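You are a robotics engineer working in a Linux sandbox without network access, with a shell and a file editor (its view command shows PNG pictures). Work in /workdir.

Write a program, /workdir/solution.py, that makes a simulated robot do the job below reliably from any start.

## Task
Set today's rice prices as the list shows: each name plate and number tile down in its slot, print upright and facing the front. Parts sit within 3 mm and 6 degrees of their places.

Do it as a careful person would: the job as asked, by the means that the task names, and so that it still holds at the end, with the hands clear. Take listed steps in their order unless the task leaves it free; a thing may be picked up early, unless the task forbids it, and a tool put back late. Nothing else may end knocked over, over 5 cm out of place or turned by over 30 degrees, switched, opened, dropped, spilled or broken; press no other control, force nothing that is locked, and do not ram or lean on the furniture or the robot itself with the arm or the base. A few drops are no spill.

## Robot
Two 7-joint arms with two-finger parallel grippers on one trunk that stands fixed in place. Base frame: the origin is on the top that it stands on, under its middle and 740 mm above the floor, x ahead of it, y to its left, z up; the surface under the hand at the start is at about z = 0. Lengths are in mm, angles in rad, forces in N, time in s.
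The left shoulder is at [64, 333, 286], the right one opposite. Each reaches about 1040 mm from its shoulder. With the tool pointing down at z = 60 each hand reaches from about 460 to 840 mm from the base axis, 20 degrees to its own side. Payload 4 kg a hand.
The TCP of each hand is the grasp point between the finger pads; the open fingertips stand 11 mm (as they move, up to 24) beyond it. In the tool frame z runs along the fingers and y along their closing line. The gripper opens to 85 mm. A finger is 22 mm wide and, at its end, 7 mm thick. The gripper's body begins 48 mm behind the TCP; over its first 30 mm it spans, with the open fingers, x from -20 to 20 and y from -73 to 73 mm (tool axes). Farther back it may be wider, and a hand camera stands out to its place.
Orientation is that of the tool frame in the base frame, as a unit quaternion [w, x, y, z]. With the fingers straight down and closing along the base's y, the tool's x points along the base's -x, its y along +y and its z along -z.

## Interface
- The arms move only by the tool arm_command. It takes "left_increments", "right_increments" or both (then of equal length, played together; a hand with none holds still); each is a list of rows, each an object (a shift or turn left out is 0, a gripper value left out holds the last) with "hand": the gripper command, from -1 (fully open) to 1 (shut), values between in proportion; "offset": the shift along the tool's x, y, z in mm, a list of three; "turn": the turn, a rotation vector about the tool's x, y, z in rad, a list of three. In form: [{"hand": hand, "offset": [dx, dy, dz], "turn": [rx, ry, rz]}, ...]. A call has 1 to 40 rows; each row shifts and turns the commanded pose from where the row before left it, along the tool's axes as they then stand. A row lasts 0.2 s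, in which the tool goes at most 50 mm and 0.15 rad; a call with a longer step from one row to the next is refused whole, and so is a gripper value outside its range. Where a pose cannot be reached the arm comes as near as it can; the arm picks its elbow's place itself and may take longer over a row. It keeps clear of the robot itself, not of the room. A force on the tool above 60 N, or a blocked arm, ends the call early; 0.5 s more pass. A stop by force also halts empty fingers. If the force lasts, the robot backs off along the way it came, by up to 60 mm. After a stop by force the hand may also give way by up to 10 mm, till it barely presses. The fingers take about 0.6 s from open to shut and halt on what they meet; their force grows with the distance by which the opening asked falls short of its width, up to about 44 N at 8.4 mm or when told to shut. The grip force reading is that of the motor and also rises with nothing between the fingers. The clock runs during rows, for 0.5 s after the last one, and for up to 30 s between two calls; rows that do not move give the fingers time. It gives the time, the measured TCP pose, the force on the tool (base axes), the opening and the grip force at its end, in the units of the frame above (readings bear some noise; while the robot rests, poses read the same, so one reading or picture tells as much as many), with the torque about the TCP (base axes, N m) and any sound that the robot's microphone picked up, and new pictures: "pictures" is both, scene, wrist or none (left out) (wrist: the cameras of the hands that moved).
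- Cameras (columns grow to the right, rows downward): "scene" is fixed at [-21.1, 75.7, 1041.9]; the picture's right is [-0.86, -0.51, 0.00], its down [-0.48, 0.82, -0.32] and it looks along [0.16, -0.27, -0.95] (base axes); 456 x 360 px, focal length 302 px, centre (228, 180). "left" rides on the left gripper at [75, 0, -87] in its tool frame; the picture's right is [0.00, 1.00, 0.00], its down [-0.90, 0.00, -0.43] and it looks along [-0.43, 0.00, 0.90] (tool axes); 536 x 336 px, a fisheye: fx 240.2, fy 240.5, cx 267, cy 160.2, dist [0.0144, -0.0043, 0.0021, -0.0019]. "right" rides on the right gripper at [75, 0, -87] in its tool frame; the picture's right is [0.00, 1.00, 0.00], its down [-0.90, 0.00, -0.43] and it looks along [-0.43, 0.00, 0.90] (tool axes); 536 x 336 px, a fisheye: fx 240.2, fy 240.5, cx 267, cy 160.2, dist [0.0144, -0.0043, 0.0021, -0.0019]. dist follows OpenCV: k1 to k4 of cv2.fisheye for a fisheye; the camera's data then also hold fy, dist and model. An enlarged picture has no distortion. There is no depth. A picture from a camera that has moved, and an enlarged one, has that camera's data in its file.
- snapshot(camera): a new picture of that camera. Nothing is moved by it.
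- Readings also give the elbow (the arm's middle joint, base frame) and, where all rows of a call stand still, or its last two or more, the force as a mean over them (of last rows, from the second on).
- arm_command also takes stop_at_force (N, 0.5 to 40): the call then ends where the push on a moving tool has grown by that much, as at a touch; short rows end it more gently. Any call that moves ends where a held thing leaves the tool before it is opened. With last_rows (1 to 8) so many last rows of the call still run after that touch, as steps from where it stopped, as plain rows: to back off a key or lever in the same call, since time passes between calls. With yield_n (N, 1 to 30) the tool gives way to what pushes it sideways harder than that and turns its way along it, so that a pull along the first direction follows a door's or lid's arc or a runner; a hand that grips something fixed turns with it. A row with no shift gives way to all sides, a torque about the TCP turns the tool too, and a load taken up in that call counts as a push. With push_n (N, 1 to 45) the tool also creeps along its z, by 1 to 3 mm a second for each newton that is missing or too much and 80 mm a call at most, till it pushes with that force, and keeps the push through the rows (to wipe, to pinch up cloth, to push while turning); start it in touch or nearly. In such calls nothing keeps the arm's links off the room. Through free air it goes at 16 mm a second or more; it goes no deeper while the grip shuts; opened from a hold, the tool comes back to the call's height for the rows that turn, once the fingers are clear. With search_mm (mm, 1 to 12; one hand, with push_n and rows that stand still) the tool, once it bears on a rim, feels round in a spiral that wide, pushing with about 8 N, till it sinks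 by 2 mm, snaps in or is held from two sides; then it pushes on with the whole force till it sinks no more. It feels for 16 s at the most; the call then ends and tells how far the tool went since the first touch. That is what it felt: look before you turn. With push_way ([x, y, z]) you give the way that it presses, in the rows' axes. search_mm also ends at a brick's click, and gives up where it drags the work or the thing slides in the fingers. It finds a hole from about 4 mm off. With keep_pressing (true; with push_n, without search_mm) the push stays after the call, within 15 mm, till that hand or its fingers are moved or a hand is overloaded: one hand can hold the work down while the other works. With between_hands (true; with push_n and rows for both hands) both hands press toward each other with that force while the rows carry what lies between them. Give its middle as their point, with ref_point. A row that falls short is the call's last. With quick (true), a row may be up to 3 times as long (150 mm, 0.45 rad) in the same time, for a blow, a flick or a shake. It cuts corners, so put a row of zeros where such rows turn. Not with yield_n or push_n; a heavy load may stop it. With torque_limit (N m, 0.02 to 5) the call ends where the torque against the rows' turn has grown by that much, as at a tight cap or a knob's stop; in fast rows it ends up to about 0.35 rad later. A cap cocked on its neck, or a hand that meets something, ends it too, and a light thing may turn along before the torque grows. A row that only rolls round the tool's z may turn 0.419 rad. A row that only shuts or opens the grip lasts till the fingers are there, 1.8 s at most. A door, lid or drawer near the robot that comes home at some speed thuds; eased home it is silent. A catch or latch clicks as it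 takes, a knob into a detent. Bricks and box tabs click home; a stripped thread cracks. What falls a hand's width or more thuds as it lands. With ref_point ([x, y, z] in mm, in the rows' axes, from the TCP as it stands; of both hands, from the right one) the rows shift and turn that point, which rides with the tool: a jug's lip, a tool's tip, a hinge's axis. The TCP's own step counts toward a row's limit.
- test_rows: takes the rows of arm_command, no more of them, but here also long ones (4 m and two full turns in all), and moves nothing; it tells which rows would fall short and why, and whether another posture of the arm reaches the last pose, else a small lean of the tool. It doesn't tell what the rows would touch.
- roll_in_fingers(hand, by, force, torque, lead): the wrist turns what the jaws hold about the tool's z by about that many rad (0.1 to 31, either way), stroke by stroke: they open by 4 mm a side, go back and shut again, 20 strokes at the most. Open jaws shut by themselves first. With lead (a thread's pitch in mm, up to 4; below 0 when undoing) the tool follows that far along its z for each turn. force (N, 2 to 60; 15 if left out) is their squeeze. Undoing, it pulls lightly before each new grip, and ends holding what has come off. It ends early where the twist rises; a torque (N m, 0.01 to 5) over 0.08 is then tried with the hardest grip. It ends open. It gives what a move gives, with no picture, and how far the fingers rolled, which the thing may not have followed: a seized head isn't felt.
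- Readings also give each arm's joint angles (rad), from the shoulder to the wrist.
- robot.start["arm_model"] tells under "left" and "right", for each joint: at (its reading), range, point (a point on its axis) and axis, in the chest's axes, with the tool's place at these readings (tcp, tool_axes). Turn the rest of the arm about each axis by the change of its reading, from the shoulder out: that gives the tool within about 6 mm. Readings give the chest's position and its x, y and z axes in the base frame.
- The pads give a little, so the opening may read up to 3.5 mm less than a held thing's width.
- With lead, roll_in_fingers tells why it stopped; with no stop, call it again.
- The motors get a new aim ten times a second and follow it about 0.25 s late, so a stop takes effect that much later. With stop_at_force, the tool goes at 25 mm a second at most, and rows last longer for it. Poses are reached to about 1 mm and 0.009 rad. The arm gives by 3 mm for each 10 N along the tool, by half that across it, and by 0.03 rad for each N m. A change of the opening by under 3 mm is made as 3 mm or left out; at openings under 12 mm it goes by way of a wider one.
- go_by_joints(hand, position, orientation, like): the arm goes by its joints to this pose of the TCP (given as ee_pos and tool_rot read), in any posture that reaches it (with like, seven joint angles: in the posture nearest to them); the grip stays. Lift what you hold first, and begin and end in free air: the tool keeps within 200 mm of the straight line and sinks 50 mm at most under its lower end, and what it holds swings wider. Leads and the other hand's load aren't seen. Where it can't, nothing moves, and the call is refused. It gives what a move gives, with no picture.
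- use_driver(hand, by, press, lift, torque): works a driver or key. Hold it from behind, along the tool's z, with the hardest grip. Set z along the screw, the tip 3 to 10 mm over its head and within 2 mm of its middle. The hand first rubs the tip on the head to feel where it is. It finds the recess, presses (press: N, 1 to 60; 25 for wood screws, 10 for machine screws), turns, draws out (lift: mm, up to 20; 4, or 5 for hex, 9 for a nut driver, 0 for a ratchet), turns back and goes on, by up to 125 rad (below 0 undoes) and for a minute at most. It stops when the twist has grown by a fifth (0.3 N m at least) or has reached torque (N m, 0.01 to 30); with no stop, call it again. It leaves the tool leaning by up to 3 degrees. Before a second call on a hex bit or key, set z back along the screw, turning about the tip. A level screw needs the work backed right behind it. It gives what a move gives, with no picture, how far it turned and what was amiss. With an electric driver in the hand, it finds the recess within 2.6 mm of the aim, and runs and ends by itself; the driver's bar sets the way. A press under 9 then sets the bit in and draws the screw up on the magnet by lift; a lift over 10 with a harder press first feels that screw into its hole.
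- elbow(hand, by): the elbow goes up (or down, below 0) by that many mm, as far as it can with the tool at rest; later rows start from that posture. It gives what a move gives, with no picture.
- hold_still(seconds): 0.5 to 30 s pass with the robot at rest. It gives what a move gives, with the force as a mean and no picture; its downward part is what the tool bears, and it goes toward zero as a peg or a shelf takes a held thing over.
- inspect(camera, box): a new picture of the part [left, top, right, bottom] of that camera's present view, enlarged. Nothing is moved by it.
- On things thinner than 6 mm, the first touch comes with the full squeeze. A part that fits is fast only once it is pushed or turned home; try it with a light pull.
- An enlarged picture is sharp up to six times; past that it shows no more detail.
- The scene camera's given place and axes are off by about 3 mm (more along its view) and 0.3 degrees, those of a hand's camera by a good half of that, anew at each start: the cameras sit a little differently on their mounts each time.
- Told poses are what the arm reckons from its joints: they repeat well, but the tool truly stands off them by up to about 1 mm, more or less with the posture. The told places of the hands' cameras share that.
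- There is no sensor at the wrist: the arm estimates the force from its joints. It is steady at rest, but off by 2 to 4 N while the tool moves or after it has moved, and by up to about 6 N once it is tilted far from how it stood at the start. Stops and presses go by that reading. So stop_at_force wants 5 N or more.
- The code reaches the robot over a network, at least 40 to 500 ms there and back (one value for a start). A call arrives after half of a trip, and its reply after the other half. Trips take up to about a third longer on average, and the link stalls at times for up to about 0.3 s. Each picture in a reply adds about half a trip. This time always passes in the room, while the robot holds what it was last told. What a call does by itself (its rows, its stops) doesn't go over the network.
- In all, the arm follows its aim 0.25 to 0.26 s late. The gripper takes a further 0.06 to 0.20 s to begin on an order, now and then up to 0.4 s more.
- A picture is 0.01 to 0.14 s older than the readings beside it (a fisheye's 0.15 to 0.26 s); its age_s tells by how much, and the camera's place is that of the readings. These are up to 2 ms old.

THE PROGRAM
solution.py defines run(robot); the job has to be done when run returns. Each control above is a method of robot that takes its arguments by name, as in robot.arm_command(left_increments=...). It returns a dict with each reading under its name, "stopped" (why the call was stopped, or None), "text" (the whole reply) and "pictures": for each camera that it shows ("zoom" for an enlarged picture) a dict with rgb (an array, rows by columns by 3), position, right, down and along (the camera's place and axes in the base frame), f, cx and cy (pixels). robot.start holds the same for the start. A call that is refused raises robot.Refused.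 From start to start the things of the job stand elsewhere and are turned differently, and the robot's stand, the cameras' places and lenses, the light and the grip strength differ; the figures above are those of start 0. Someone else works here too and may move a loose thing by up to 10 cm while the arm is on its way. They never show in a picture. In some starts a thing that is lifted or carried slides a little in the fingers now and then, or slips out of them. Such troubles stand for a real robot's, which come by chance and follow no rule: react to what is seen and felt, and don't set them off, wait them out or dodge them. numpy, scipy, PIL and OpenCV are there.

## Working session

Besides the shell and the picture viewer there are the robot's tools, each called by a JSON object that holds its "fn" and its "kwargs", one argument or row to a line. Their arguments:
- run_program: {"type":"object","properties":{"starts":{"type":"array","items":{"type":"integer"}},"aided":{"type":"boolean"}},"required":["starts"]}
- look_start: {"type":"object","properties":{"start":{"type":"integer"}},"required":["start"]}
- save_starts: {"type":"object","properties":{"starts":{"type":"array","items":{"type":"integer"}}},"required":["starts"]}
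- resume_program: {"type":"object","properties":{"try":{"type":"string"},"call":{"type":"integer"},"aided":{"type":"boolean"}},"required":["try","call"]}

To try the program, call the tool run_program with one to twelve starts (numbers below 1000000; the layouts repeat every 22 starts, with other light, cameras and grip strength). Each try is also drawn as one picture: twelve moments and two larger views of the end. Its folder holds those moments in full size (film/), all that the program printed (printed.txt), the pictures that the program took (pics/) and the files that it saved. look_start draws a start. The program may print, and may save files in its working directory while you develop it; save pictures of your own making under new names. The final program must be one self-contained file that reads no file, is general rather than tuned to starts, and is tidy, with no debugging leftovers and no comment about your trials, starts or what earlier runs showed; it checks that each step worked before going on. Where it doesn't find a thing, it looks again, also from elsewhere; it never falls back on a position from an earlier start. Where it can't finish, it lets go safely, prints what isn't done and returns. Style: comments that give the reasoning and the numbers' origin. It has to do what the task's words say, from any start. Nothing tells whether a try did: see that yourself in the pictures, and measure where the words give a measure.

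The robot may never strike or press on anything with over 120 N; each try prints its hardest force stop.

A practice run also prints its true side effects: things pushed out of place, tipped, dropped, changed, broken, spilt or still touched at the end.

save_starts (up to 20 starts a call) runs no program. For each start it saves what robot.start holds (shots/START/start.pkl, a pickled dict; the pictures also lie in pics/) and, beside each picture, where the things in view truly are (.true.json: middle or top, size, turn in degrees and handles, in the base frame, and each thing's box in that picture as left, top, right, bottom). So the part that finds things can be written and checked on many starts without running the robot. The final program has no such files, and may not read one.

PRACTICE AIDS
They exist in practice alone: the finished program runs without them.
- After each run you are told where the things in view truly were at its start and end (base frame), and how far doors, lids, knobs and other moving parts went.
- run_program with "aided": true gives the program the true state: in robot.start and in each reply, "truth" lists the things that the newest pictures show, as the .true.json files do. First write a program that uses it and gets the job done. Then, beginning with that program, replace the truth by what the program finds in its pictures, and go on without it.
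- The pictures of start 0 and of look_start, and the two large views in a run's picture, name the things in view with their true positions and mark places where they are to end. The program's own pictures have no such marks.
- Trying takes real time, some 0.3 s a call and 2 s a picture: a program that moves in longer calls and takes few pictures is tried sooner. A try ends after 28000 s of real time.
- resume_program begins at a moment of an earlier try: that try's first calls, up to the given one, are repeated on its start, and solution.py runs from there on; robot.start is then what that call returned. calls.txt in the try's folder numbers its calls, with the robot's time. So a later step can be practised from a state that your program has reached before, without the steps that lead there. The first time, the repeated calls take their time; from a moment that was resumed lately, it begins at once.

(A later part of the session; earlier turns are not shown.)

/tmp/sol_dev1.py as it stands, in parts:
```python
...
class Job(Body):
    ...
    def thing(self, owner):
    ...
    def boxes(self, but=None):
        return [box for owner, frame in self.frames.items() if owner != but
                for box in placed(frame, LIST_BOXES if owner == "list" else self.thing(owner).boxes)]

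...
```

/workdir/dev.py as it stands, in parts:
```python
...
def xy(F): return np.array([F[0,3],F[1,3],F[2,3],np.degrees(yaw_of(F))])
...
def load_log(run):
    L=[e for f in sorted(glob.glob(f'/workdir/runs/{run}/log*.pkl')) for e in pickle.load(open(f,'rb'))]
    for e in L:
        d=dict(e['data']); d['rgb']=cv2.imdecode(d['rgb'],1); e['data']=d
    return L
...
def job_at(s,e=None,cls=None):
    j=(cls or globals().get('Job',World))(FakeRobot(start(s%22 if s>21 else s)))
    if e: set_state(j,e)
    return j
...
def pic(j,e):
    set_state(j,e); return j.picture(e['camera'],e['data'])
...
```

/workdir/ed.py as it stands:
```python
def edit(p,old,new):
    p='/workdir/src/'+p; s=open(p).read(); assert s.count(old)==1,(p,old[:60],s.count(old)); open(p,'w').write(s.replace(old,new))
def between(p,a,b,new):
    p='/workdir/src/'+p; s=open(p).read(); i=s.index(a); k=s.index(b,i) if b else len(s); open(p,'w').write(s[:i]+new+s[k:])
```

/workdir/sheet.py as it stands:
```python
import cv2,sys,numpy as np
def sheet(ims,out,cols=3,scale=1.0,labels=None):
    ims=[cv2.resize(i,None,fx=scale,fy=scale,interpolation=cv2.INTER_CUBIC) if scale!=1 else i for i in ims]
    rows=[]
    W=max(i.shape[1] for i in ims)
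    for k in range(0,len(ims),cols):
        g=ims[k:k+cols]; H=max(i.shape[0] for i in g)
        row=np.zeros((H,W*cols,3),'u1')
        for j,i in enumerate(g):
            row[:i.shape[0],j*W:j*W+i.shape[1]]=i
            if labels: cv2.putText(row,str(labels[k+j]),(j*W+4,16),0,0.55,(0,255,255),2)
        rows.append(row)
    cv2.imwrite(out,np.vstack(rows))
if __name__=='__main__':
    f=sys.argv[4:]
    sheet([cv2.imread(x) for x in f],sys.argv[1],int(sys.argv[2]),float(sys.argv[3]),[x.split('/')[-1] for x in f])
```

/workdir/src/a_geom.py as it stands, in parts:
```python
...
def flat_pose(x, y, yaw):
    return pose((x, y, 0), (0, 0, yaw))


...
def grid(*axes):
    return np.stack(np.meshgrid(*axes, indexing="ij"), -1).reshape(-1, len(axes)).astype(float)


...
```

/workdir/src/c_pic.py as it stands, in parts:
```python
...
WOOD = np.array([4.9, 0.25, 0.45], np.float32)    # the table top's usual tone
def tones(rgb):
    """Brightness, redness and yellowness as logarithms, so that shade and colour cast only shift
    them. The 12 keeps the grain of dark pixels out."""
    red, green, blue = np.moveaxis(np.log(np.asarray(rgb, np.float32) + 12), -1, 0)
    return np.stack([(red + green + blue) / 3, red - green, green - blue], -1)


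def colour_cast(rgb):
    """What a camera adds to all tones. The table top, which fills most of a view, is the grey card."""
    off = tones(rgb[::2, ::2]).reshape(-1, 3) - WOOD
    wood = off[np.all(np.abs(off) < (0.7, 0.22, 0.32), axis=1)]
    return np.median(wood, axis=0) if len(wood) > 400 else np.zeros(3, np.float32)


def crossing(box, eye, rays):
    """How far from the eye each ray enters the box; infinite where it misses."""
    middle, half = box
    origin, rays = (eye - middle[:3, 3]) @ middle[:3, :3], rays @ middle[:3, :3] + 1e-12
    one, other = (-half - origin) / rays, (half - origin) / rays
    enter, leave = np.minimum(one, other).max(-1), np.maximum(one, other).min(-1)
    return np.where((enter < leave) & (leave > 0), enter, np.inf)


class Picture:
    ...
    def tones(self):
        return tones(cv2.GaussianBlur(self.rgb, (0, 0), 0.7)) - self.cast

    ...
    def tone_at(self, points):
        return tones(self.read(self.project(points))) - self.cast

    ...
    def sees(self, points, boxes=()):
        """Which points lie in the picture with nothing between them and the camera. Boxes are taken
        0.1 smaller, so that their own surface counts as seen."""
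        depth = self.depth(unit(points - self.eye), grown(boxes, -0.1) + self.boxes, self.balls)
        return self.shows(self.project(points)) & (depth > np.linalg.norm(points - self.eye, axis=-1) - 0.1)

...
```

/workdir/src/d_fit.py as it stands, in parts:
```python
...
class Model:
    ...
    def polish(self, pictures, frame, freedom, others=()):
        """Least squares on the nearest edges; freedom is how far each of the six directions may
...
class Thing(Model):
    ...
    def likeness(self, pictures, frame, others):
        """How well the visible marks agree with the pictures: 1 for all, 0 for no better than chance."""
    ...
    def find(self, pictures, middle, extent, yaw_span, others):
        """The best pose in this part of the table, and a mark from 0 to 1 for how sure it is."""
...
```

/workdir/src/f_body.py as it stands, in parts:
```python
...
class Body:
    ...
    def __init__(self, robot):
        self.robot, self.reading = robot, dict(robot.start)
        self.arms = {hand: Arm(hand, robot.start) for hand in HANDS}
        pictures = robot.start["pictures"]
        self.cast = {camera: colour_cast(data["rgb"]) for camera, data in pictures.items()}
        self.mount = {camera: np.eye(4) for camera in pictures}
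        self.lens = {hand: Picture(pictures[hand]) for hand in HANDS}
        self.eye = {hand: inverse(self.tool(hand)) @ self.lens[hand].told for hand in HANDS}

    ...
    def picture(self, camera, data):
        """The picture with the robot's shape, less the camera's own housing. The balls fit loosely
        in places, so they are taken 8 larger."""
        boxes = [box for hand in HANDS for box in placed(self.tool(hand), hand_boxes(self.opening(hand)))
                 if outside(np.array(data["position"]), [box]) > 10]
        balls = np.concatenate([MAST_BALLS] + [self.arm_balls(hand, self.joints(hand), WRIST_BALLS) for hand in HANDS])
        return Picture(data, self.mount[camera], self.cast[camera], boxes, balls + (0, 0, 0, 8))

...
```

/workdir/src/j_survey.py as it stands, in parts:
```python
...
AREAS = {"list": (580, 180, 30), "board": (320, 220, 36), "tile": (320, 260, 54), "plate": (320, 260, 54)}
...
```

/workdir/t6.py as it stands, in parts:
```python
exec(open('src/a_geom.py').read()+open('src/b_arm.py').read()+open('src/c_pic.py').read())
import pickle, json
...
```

```bash
cd /workdir && export OMP_NUM_THREADS=1; cat /tmp/b0.txt; python3 - <<'EOF'
from dev import *
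ims=[];lab=[]
for s in (22,23,24):
    L=load_log(f'016_start{s}'); print(L[0]['cast'])
    for i in (0,1,2): ims.append(L[i]['data']['rgb'][...,::-1]); lab.append(f'{s}.{i}')
sheet(ims,'view/a.png',3,1,lab)
EOF
```

```text
12.18 sticky sure 0.15 err 8.6 tilt 26 false [(6, 0.32)] 6s
12.21 sticky sure 0.31 err 2.9 tilt 11 false [(0, 0.16)] 10s
12.26 sticky sure 0.51 err 0.7 tilt 1 false [(6, 0.21)] 10s
12.36 two sure 0.73 err 1.1 tilt 0 false [(0, 0.09)] 7s
12.68 white sure 0.71 err 0.9 tilt 0 false [(6, 0.13)] 9s
12.75 five sure 0.68 err 1.4 tilt 0 false [(12, 0.21)] 8s
12.141 sticky sure 0.19 err 145.8 tilt 22 false [] 42s
12.144 sticky sure 0.23 err 171.1 tilt 27 false [] 32s
12.153 sticky sure 0.16 err 10.6 tilt 10 false [] 7s
12.163 six sure 0.22 err 192.3 tilt 84 false [] 7s
12.166 six sure 0.31 err 0.6 tilt 1 false [(9, 0.0)] 8s
12.179 six sure 0.35 err 1.9 tilt 3 false [(2, 0.0)] 10s
12.189 white sure 0.73 err 0.7 tilt 0 false [(4, 0.0)] 14s
12.244 sticky sure 0.35 err 3.2 tilt 8 false [(11, 0.0)] 13s
12.250 sticky sure 0.56 err 1.0 tilt 2 false [(6, 0.1)] 21s
12.264 white sure 0.62 err 0.8 tilt 0 false [(6, 0.22)] 12s
15.24 two sure 0.69 err 0.4 tilt 1 false [(3, 0.14)] 7s
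15.58 white sure 0.69 err 1.2 tilt 0 false [(11, 0.0)] 11s
15.65 white sure 0.64 err 1.1 tilt 0 false [(6, 0.24)] 12s
15.77 four sure 0.59 err 2.4 tilt 0 false [(1, 0.03)] 6s
15.89 six sure 0.47 err 4.7 tilt 9 false [(0, 0.03)] 13s
16.21 seven sure 0.68 err 1.0 tilt 2 false [(3, 0.06)] 7s
16.48 six sure 0.66 err 0.9 tilt 1 false [(0, 0.03)] 17s
16.74 four sure 0.56 err 0.2 tilt 1 false [(0, 0.1)] 7s
16.84 red rice sure 0.72 err 0.8 tilt 0 false [(11, 0.0)] 9s
16.97 eight sure 0.70 err 0.3 tilt 0 false [(11, 0.0)] 6s
o8.0 seven sure 0.64 err 0.6 tilt 1 false [(0, 0.08)] 7s
o8.1 brown sure 0.57 err 1.4 tilt 4 false [(12, 0.0)] 10s
o8.2 white sure 0.87 err 1.1 tilt 0 false [(6, 0.09)] 9s
o8.3 four sure 0.70 err 0.6 tilt 0 false [(1, 0.84)] 7s
o8.4 red rice sure 0.62 err 0.5 tilt 0 false [(6, 0.19)] 9s
o8.5 six sure 0.51 err 0.7 tilt 1 false [(6, 0.18)] 7s
o8.6 sticky sure 0.29 err 95.2 tilt 57 false [] 10s
o8.7 six sure 0.58 err 1.4 tilt 1 false [] 5s
o9.0 seven sure 0.58 err 0.3 tilt 1 false [(3, 0.08)] 5s
o9.1 five sure 0.63 err 1.1 tilt 1 false [(12, 0.07)] 9s
o9.2 white sure 0.85 err 0.9 tilt 0 false [(4, 0.0)] 10s
o9.3 four sure 0.62 err 1.2 tilt 0 false [(1, 0.08)] 7s
o9.4 six sure 0.54 err 0.9 tilt 0 false [(12, 0.13)] 7s
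o9.5 eight sure 0.64 err 1.1 tilt 1 false [(12, 0.07)] 7s
o9.6 six sure 0.51 err 1.1 tilt 1 false [(3, 0.1)] 8s
o9.7 sticky sure 0.75 err 0.3 tilt 0 false [(4, 0.0)] 11s
o9.8 red rice sure 0.78 err 0.4 tilt 0 false [(4, 0.0)] 11s
o9.9 brown sure 0.70 err 0.5 tilt 2 false [(4, 0.0)] 10s
o13.0 seven sure 0.74 err 0.7 tilt 1 false [(1, 0.09)] 7s
o13.1 four sure 0.55 err 0.6 tilt 1 false [(0, 0.06)] 7s
o13.2 two sure 0.75 err 0.5 tilt 1 false [(12, 0.08)] 8s
o13.3 sticky sure 0.73 err 1.4 tilt 1 false [(11, 0.0)] 9s
o13.4 six sure 0.53 err 0.5 tilt 0 false [(11, 0.57)] 7s
o13.5 red rice sure 0.80 err 0.2 tilt 2 false [(6, 0.46)] 10s
o14.0 red rice sure 0.72 err 0.6 tilt 1 false [(12, 0.31)] 9s
o14.1 white sure 0.64 err 0.2 tilt 0 false [(4, 0.0)] 10s
o14.2 four sure 0.63 err 0.7 tilt 0 false [(1, 0.09)] 7s
o14.3 six sure 0.57 err 0.6 tilt 1 false [(3, 0.01)] 8s
o14.4 two sure 0.72 err 1.0 tilt 0 false [(1, 0.16)] 8s
o14.5 six sure 0.79 err 0.6 tilt 0 false [(4, 0.02)] 6s
o14.6 eight sure 0.76 err 0.5 tilt 0 false [(3, 0.13)] 7s
o14.7 seven sure 0.66 err 0.6 tilt 0 false [(3, 0.04)] 6s
{'scene': array([ 0.13, -0.13, -0.23], dtype=float32), 'right': array([-0.  , -0.  , -0.03], dtype=float32), 'left': array([-0.06, -0.01, -0.06], dtype=float32)}
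{'scene': array([ 0.22, -0.14, -0.26], dtype=float32), 'right': array([ 0.08,  0.  , -0.03], dtype=float32), 'left': array([-0.03, -0.04, -0.04], dtype=float32)}
{'scene': array([ 0.03,  0.01, -0.04], dtype=float32), 'right': array([ 0.1 ,  0.01, -0.03], dtype=float32), 'left': array([-0.1 ,  0.03, -0.02], dtype=float32)}
```

View /workdir/view/a.png

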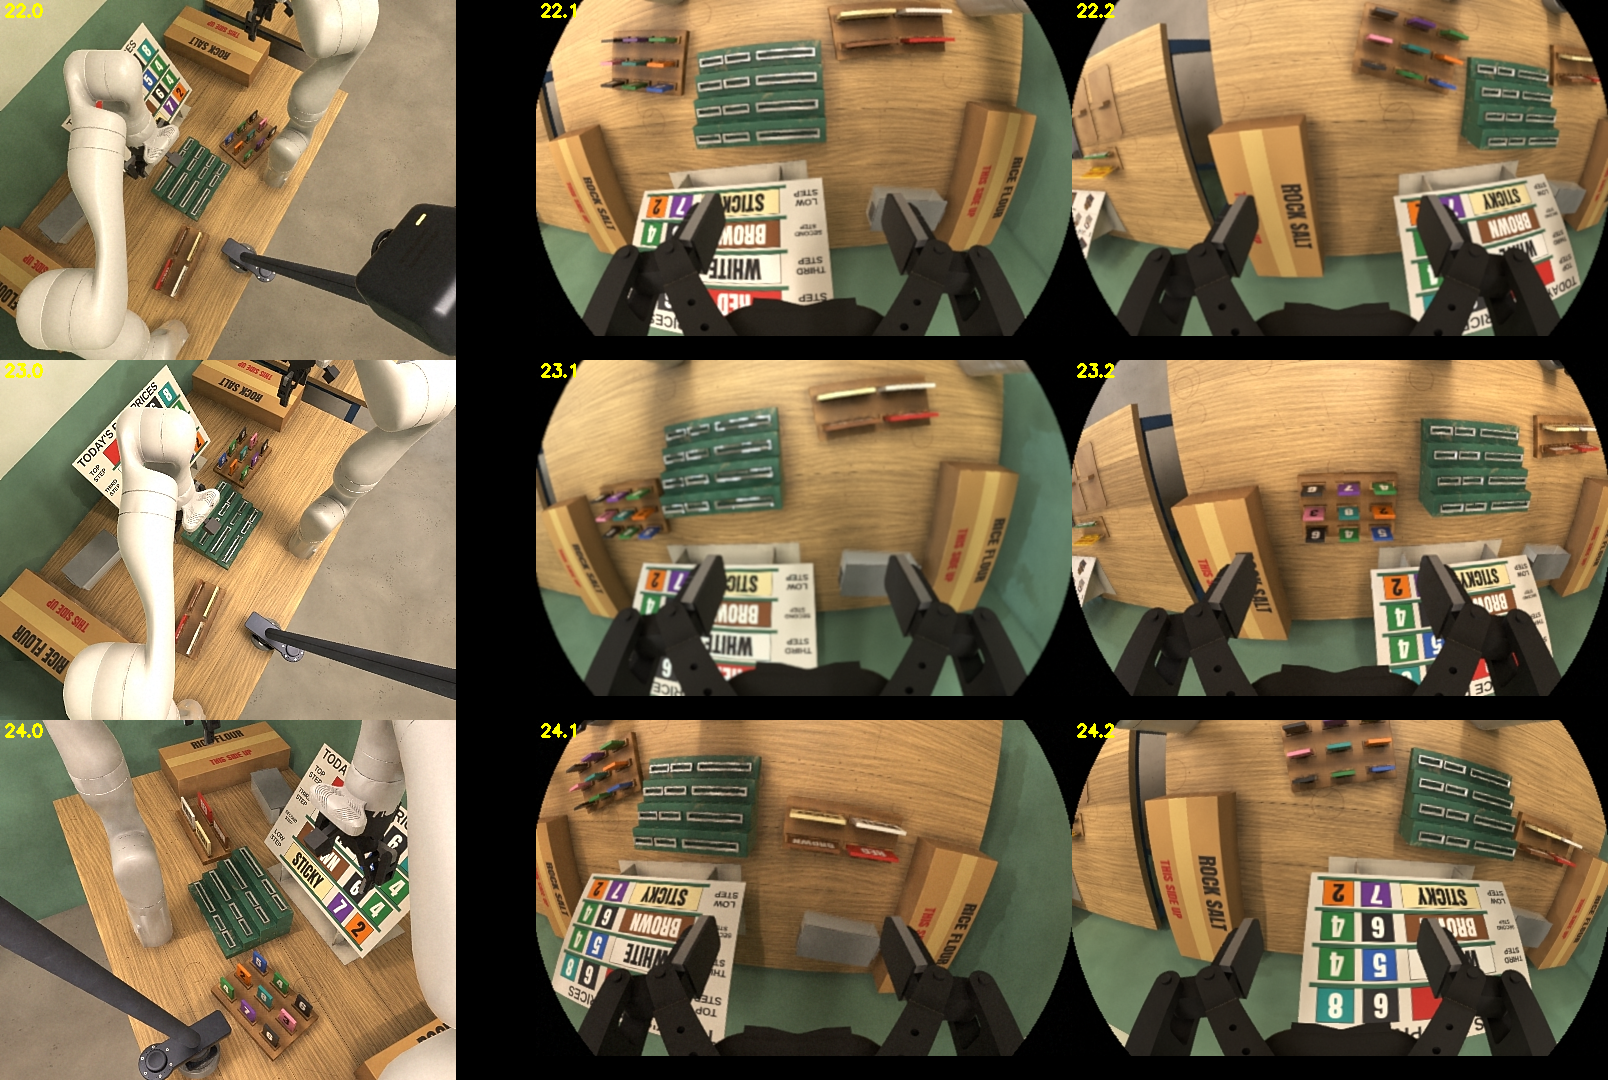

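```bash
cd /workdir && export OMP_NUM_THREADS=1; head -c 1500 runs/016_start23/out.txt; head -12 runs/016_start23/calls.txt; cat > t46.py <<'EOF'
from dev import *
for s in map(int,sys.argv[1:]):
    L=load_log(f'016_start{s}'); j=job_at(s); P=[pic(j,e) for e in L[:3]]
    print(s,[ (e['camera'],e['call'],list(e['frames'])) for e in L][:40:3], xy(L[4]['frames']['list']))
    j.frames={}
    for owner,(x,depth,ys) in AREAS.items():
        T=j.thing(owner); F,sure=T.find(P,flat_pose(x,0,-np.pi/2),(depth,800),ys,j.boxes(but=owner)); print(owner,xy(F),round(sure,2),[round(T.likeness([p],F,j.boxes(but=owner)),2) for p in P],[round(T.polish([p],F,(.1,.1,.1,0,0,0),j.boxes(but=owner))[1],2) for p in P]); j.frames[owner]=F
EOF
python3 t46.py 22 23 | sed 's/np.float..//g'
```

```text
the board is not to be seen; looking again
Traceback (most recent call last):
  File "solution.py", line 2199, in work
    self.survey()
    ~~~~~~~~~~~^^
  File "solution.py", line 2250, in survey
    self.stage='survey'; super().survey()
                         ~~~~~~~~~~~~~~^^
  File "solution.py", line 1665, in survey
    self.find(owner, self.album, flat_pose(x, 0, -np.pi / 2), (depth, 800), yaw_span)
    ~~~~~~~~~^^^^^^^^^^^^^^^^^^^^^^^^^^^^^^^^^^^^^^^^^^^^^^^^^^^^^^^^^^^^^^^^^^^^^^^^
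  File "solution.py", line 1690, in find
    raise Trouble(f"the {NAMES[owner]} is not to be seen")
<run_path>.Trouble: the board is not to be seen

During handling of the above exception, another exception occurred:

Traceback (most recent call last):
  File "solution.py", line 2300, in run
    try: job.work(); job.finish()
         ~~~~~~~~^^
  File "solution.py", line 2202, in work
    self.survey()
    ~~~~~~~~~~~^^
  File "solution.py", line 2250, in survey
    self.stage='survey'; super().survey()
                         ~~~~~~~~~~~~~~^^
  File "solution.py", line 1665, in survey
    self.find(owner, self.album, flat_pose(x, 0, -np.pi / 2), (depth, 800), yaw_span)
    ~~~~~~~~~^^^^^^^^^^^^^^^^^^^^^^^^^^^^^^^^^^^^^^^^^^^^^^^^^^^^^^^^^^^^^^^^^^^^^^^^
  File "solution.py", line 1690, in find
    raise Trouble(f"the {NAMES[owner]} is not to be seen")
<run_path>.Trouble: the list is not to be seen
END undone [] cpu 67 clock 166.4
1 1.9 s arm_command
2 3.8 s arm_command
3 4.0 s snapshot
4 4.7 s snapshot
5 5.2 s snapshot
6 11.2 s go_by_joints
7 12.6 s hold_still
8 15.0 s go_by_joints
9 16.3 s hold_still
10 16.7 s snapshot
11 17.3 s snapshot
12 23.8 s go_by_joints
22 [('scene', 3, []), ('left', 10, ['list']), ('scene', 15, ['list']), ('left', 23, ['list']), ('scene', 28, ['list']), ('scene', 36, ['list']), ('left', 43, []), ('scene', 50, []), ('left', 59, []), ('scene', 66, [])] [ 587.6  -213.68    0.02  -83.8 ]
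list [ 587.6  -213.68    0.02  -83.8 ] 0.66 [(-0.45), (0.79), (0.79)] [(0.9), (0.92), (0.88)]
board [ 311.72 -141.45    0.05  -90.69] 0.31 [(0.02), (0.54), (0.64)] [(0.24), (0.25), (0.23)]
tile [ 220.08 -407.83   -0.3  -100.86] 0.52 [(-0.05), (0.39), (0.84)] [(0.56), (0.8), (0.63)]
plate [173.54 122.34   0.01 -79.88] 0.41 [(-0.2), (0.59), (0.42)] [(0.55), (0.73), (0.68)]
23 [('scene', 3, []), ('left', 10, ['list']), ('scene', 15, ['list']), ('left', 23, ['list']), ('scene', 28, ['list']), ('scene', 36, ['list']), ('left', 43, []), ('scene', 50, []), ('left', 59, []), ('scene', 66, [])] [ 637.46 -236.27   -0.01  -87.46]
list [ 637.79 -235.89   -0.06  -87.15] 0.73 [(-0.39), (0.69), (0.89)] [(0.8), (0.9), (0.88)]
board [ 331.94 -219.11   -0.15  -86.19] 0.26 [(0.22), (0.39), (0.29)] [(0.17), (0.21), (0.26)]
tile [ 431.95 -502.03   -0.61  -88.28] 0.44 [(-0.09), (0.6), (0.58)] [(0.53), (0.62), (0.66)]
plate [212.62  88.24  -0.22 -78.52] 0.51 [(-0.19), (0.68), (0.67)] [(0.43), (0.67), (0.75)]
```

```bash
cd /workdir && ls shots | tr '\n' ' '; cat > /tmp/e1.py <<'EOF'
from ed import *
between('c_pic.py','def colour_cast(rgb):','def crossing(','''def colour_cast(picture):
    """What a camera adds to all tones. The wood just ahead of the robot is the grey card; farther out
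    a view may show much floor, whose tone is too like it."""
    table = grid(np.arange(50, 480, 8), np.arange(-560, 561, 8), [0])
    off = picture.tone_at(table[picture.sees(table)]) - WOOD
    wood = off[np.all(np.abs(off) < (0.7, 0.22, 0.32), axis=1)]
    return np.median(wood, axis=0) if len(wood) > 100 else np.zeros(3, np.float32)


''')
edit('f_body.py','''        self.cast = {camera: colour_cast(data["rgb"]) for camera, data in pictures.items()}
        self.mount = {camera: np.eye(4) for camera in pictures}
''','''        self.mount, self.cast = dict.fromkeys(pictures, np.eye(4)), dict.fromkeys(pictures, 0.0)
        self.cast = {camera: colour_cast(self.picture(camera, data)) for camera, data in pictures.items()}
''')
EOF
cat ed.py; python3 /tmp/e1.py; sed -n 10,26p src/c_pic.py
```

```text
0 1 10 11 12 13 14 15 16 17 18 19 2 3 4 5 6 7 8 9 def edit(p,old,new):
    p='/workdir/src/'+p; s=open(p).read(); assert s.count(old)==1,(p,old[:60],s.count(old)); open(p,'w').write(s.replace(old,new))
def between(p,a,b,new):
    p='/workdir/src/'+p; s=open(p).read(); i=s.index(a); k=s.index(b,i) if b else len(s); open(p,'w').write(s[:i]+new+s[k:])


def colour_cast(picture):
    """What a camera adds to all tones. The wood just ahead of the robot is the grey card; farther out
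    a view may show much floor, whose tone is too like it."""
    table = grid(np.arange(50, 480, 8), np.arange(-560, 561, 8), [0])
    off = picture.tone_at(table[picture.sees(table)]) - WOOD
    wood = off[np.all(np.abs(off) < (0.7, 0.22, 0.32), axis=1)]
    return np.median(wood, axis=0) if len(wood) > 100 else np.zeros(3, np.float32)


def crossing(box, eye, rays):
    """How far from the eye each ray enters the box; infinite where it misses."""
    middle, half = box
    origin, rays = (eye - middle[:3, 3]) @ middle[:3, :3], rays @ middle[:3, :3] + 1e-12
    one, other = (-half - origin) / rays, (half - origin) / rays
    enter, leave = np.minimum(one, other).max(-1), np.maximum(one, other).min(-1)
```

{"fn": "save_starts", "kwargs": {
  "starts": [22,23,24,25,26,27,28,29,30,31,32,33,34,35,36,37,38,39,40,41]
}}

```text
shots/22: start.pkl, pics/000_scene.true.json, pics/000_right.true.json, pics/000_left.true.json
shots/23: start.pkl, pics/000_scene.true.json, pics/000_right.true.json, pics/000_left.true.json
shots/24: start.pkl, pics/000_scene.true.json, pics/000_right.true.json, pics/000_left.true.json
shots/25: start.pkl, pics/000_scene.true.json, pics/000_right.true.json, pics/000_left.true.json
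shots/26: start.pkl, pics/000_scene.true.json, pics/000_right.true.json, pics/000_left.true.json
shots/27: start.pkl, pics/000_scene.true.json, pics/000_right.true.json, pics/000_left.true.json
shots/28: start.pkl, pics/000_scene.true.json, pics/000_right.true.json, pics/000_left.true.json
shots/29: start.pkl, pics/000_scene.true.json, pics/000_right.true.json, pics/000_left.true.json
shots/30: start.pkl, pics/000_scene.true.json, pics/000_right.true.json, pics/000_left.true.json
shots/31: start.pkl, pics/000_scene.true.json, pics/000_right.true.json, pics/000_left.true.json
shots/32: start.pkl, pics/000_scene.true.json, pics/000_right.true.json, pics/000_left.true.json
shots/33: start.pkl, pics/000_scene.true.json, pics/000_right.true.json, pics/000_left.true.json
shots/34: start.pkl, pics/000_scene.true.json, pics/000_right.true.json, pics/000_left.true.json
shots/35: start.pkl, pics/000_scene.true.json, pics/000_right.true.json, pics/000_left.true.json
shots/36: start.pkl, pics/000_scene.true.json, pics/000_right.true.json, pics/000_left.true.json
shots/37: start.pkl, pics/000_scene.true.json, pics/000_right.true.json, pics/000_left.true.json
shots/38: start.pkl, pics/000_scene.true.json, pics/000_right.true.json, pics/000_left.true.json
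shots/39: start.pkl, pics/000_scene.true.json, pics/000_right.true.json, pics/000_left.true.json
shots/40: start.pkl, pics/000_scene.true.json, pics/000_right.true.json, pics/000_left.true.json
shots/41: start.pkl, pics/000_scene.true.json, pics/000_right.true.json, pics/000_left.true.json
```

{"fn": "save_starts", "kwargs": {
  "starts": [44,45,46,47,48,49,50,51,52,53,54,55,56,57,58,59,60,61,62,63]
}}

```text
shots/44: start.pkl, pics/000_scene.true.json, pics/000_right.true.json, pics/000_left.true.json
shots/45: start.pkl, pics/000_scene.true.json, pics/000_right.true.json, pics/000_left.true.json
shots/46: start.pkl, pics/000_scene.true.json, pics/000_right.true.json, pics/000_left.true.json
shots/47: start.pkl, pics/000_scene.true.json, pics/000_right.true.json, pics/000_left.true.json
shots/48: start.pkl, pics/000_scene.true.json, pics/000_right.true.json, pics/000_left.true.json
shots/49: start.pkl, pics/000_scene.true.json, pics/000_right.true.json, pics/000_left.true.json
shots/50: start.pkl, pics/000_scene.true.json, pics/000_right.true.json, pics/000_left.true.json
shots/51: start.pkl, pics/000_scene.true.json, pics/000_right.true.json, pics/000_left.true.json
shots/52: start.pkl, pics/000_scene.true.json, pics/000_right.true.json, pics/000_left.true.json
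shots/53: start.pkl, pics/000_scene.true.json, pics/000_right.true.json, pics/000_left.true.json
shots/54: start.pkl, pics/000_scene.true.json, pics/000_right.true.json, pics/000_left.true.json
shots/55: start.pkl, pics/000_scene.true.json, pics/000_right.true.json, pics/000_left.true.json
shots/56: start.pkl, pics/000_scene.true.json, pics/000_right.true.json, pics/000_left.true.json
shots/57: start.pkl, pics/000_scene.true.json, pics/000_right.true.json, pics/000_left.true.json
shots/58: start.pkl, pics/000_scene.true.json, pics/000_right.true.json, pics/000_left.true.json
shots/59: start.pkl, pics/000_scene.true.json, pics/000_right.true.json, pics/000_left.true.json
shots/60: start.pkl, pics/000_scene.true.json, pics/000_right.true.json, pics/000_left.true.json
shots/61: start.pkl, pics/000_scene.true.json, pics/000_right.true.json, pics/000_left.true.json
shots/62: start.pkl, pics/000_scene.true.json, pics/000_right.true.json, pics/000_left.true.json
shots/63: start.pkl, pics/000_scene.true.json, pics/000_right.true.json, pics/000_left.true.json
```

{"fn": "save_starts", "kwargs": {
  "starts": [66,67,68,69,70,71,72,73,74,75,76,77,78,79,80,81,82,83,84,85]
}}

```text
shots/66: start.pkl, pics/000_scene.true.json, pics/000_right.true.json, pics/000_left.true.json
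shots/67: start.pkl, pics/000_scene.true.json, pics/000_right.true.json, pics/000_left.true.json
shots/68: start.pkl, pics/000_scene.true.json, pics/000_right.true.json, pics/000_left.true.json
shots/69: start.pkl, pics/000_scene.true.json, pics/000_right.true.json, pics/000_left.true.json
shots/70: start.pkl, pics/000_scene.true.json, pics/000_right.true.json, pics/000_left.true.json
shots/71: start.pkl, pics/000_scene.true.json, pics/000_right.true.json, pics/000_left.true.json
shots/72: start.pkl, pics/000_scene.true.json, pics/000_right.true.json, pics/000_left.true.json
shots/73: start.pkl, pics/000_scene.true.json, pics/000_right.true.json, pics/000_left.true.json
shots/74: start.pkl, pics/000_scene.true.json, pics/000_right.true.json, pics/000_left.true.json
shots/75: start.pkl, pics/000_scene.true.json, pics/000_right.true.json, pics/000_left.true.json
shots/76: start.pkl, pics/000_scene.true.json, pics/000_right.true.json, pics/000_left.true.json
shots/77: start.pkl, pics/000_scene.true.json, pics/000_right.true.json, pics/000_left.true.json
shots/78: start.pkl, pics/000_scene.true.json, pics/000_right.true.json, pics/000_left.true.json
shots/79: start.pkl, pics/000_scene.true.json, pics/000_right.true.json, pics/000_left.true.json
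shots/80: start.pkl, pics/000_scene.true.json, pics/000_right.true.json, pics/000_left.true.json
shots/81: start.pkl, pics/000_scene.true.json, pics/000_right.true.json, pics/000_left.true.json
shots/82: start.pkl, pics/000_scene.true.json, pics/000_right.true.json, pics/000_left.true.json
shots/83: start.pkl, pics/000_scene.true.json, pics/000_right.true.json, pics/000_left.true.json
shots/84: start.pkl, pics/000_scene.true.json, pics/000_right.true.json, pics/000_left.true.json
shots/85: start.pkl, pics/000_scene.true.json, pics/000_right.true.json, pics/000_left.true.json
```

```bash
cd /workdir && ls && wc -l src/*.py && cat build.sh && cat dev.py
```

```text
__pycache__
base.py
boardfit.pkl
boards.pkl
build.sh
cam.py
dev.py
ed.py
exp
keep
mont.py
old
pics
runs
sheet.py
shots
solution.py
src
start0
t1.py
t10.py
t11.py
t12.py
t13.py
t14.py
t15.py
t16.py
t17.py
t18.py
t2.py
t20.py
t21.py
t22.py
t23.py
t24.py
t25.py
t26.py
t27.py
t28.py
t29.py
t3.py
t30.py
t31.py
t32.py
t33.py
t34.py
t35.py
t36.py
t37.py
t38.py
t39.py
t4.py
t40.py
t41.py
t42.py
t43.py
t44.py
t45.py
t46.py
t5.py
t6.py
t7.py
t8.py
t9.py
view
   192 src/a_geom.py
   222 src/b_arm.py
   120 src/c_pic.py
   253 src/d_fit.py
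   175 src/e_loose.py
   127 src/f_body.py
    87 src/g_grips.py
   208 src/h_world.py
   244 src/i_plan.py
   285 src/j_survey.py
   305 src/k_job.py
    89 src/z_dev.py
  2307 total
#!/bin/bash
# ./build.sh [test file]: the development build; ./build.sh final: the real one
cd /workdir
if [ "$1" = final ]; then cat src/[a-y]_*.py src/run.py > solution.py
elif [ -n "$1" ]; then cat src/[a-y]_*.py > solution.py; sed "/^#TEST/r $1" src/z_dev.py >> solution.py
else cat src/[a-y]_*.py src/z_dev.py > solution.py; fi
python3 -m py_compile solution.py
import glob
exec(''.join(open(f).read() for f in sorted(glob.glob('/workdir/src/[a-y]_*.py'))))
import pickle, json, time, sys
from sheet import sheet
np.set_printoptions(suppress=True,precision=2,linewidth=170)
def start(s): return pickle.load(open(f'/workdir/shots/{s}/start.pkl','rb'))
def truth(s):
    T={}
    for c in ['scene','left','right']:
        for t in json.load(open(f'/workdir/shots/{s}/pics/000_{c}.true.json'))['things']: T[(t['name'],tuple(t['centre']))]=t
    T=list(T.values()); o={}
    for t in T:
        if 'eight' in t['name']: o['tile']=flat_pose(*t['centre'][:2],np.radians(t['yaw']))
        if 'list' in t['name']: o['list']=flat_pose(*t['centre'][:2],np.radians(t['yaw']))
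    P=[t for t in T if 'rice plate' in t['name']]
    o['plate']=flat_pose(*np.mean([t['centre'][:2] for t in P],0),np.radians(P[0]['yaw']))
    return o
def xy(F): return np.array([F[0,3],F[1,3],F[2,3],np.degrees(yaw_of(F))])
def draw(p,edges,F,boxes=(),scale=1,im=None,col=(255,0,255)):
    if im is None: im=cv2.resize(p.rgb.astype('u1'),None,fx=scale,fy=scale,interpolation=cv2.INTER_CUBIC)
    P=apply(F,edges.points); ok=p.sees(P,boxes)
    for u in p.project(P[ok]): cv2.circle(im,tuple(np.rint(((u+.5)*scale-.5)*8).astype(int)),6,col,-1,cv2.LINE_AA,3)
    return im
def load_log(run):
    L=[e for f in sorted(glob.glob(f'/workdir/runs/{run}/log*.pkl')) for e in pickle.load(open(f,'rb'))]
    for e in L:
        d=dict(e['data']); d['rgb']=cv2.imdecode(d['rgb'],1); e['data']=d
    return L
def show(run,idx,out='/workdir/view/a.png',cols=4,scale=0.75):
    L=load_log(run); sheet([L[i]['data']['rgb'][...,::-1] for i in idx],out,cols,scale,idx)
class FakeRobot:
    class Refused(Exception): pass
    def __init__(s,st): s.start=st
def job_at(s,e=None,cls=None):
    j=(cls or globals().get('Job',World))(FakeRobot(start(s%22 if s>21 else s)))
    if e: set_state(j,e)
    return j
def set_state(j,e):
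    j.frames=dict(e['frames']); j.reading.update(e['reading'])
    if 'pieces' in e:
        for p,d in zip(j.pieces,e['pieces']): p.__dict__.update(d)
        j.cast=e['cast']; j.mount=dict(e['mounts'])
    else:
        for p,so in zip(j.pieces,e['sockets']): p.socket=so; p.lost=so is None; p.frame=pose((300,0,0)) if so is None else None
        if e['mount'] is not None: j.mount[e['camera']]=e['mount']
def pic(j,e):
    set_state(j,e); return j.picture(e['camera'],e['data'])
def restore(run):
    s=int(run.split('start')[1]); L=load_log(run); j=job_at(s)
    lr=pickle.load(open(f'/workdir/runs/{run}/learnt.pkl','rb')); j.usual=lr['usual']; j.wanted=[j.pieces[i] for i in lr['wanted']]; j.lookouts=lr['lookouts']
    for p,d in zip(j.pieces,lr['density']): p.density=d
    return j,L
```

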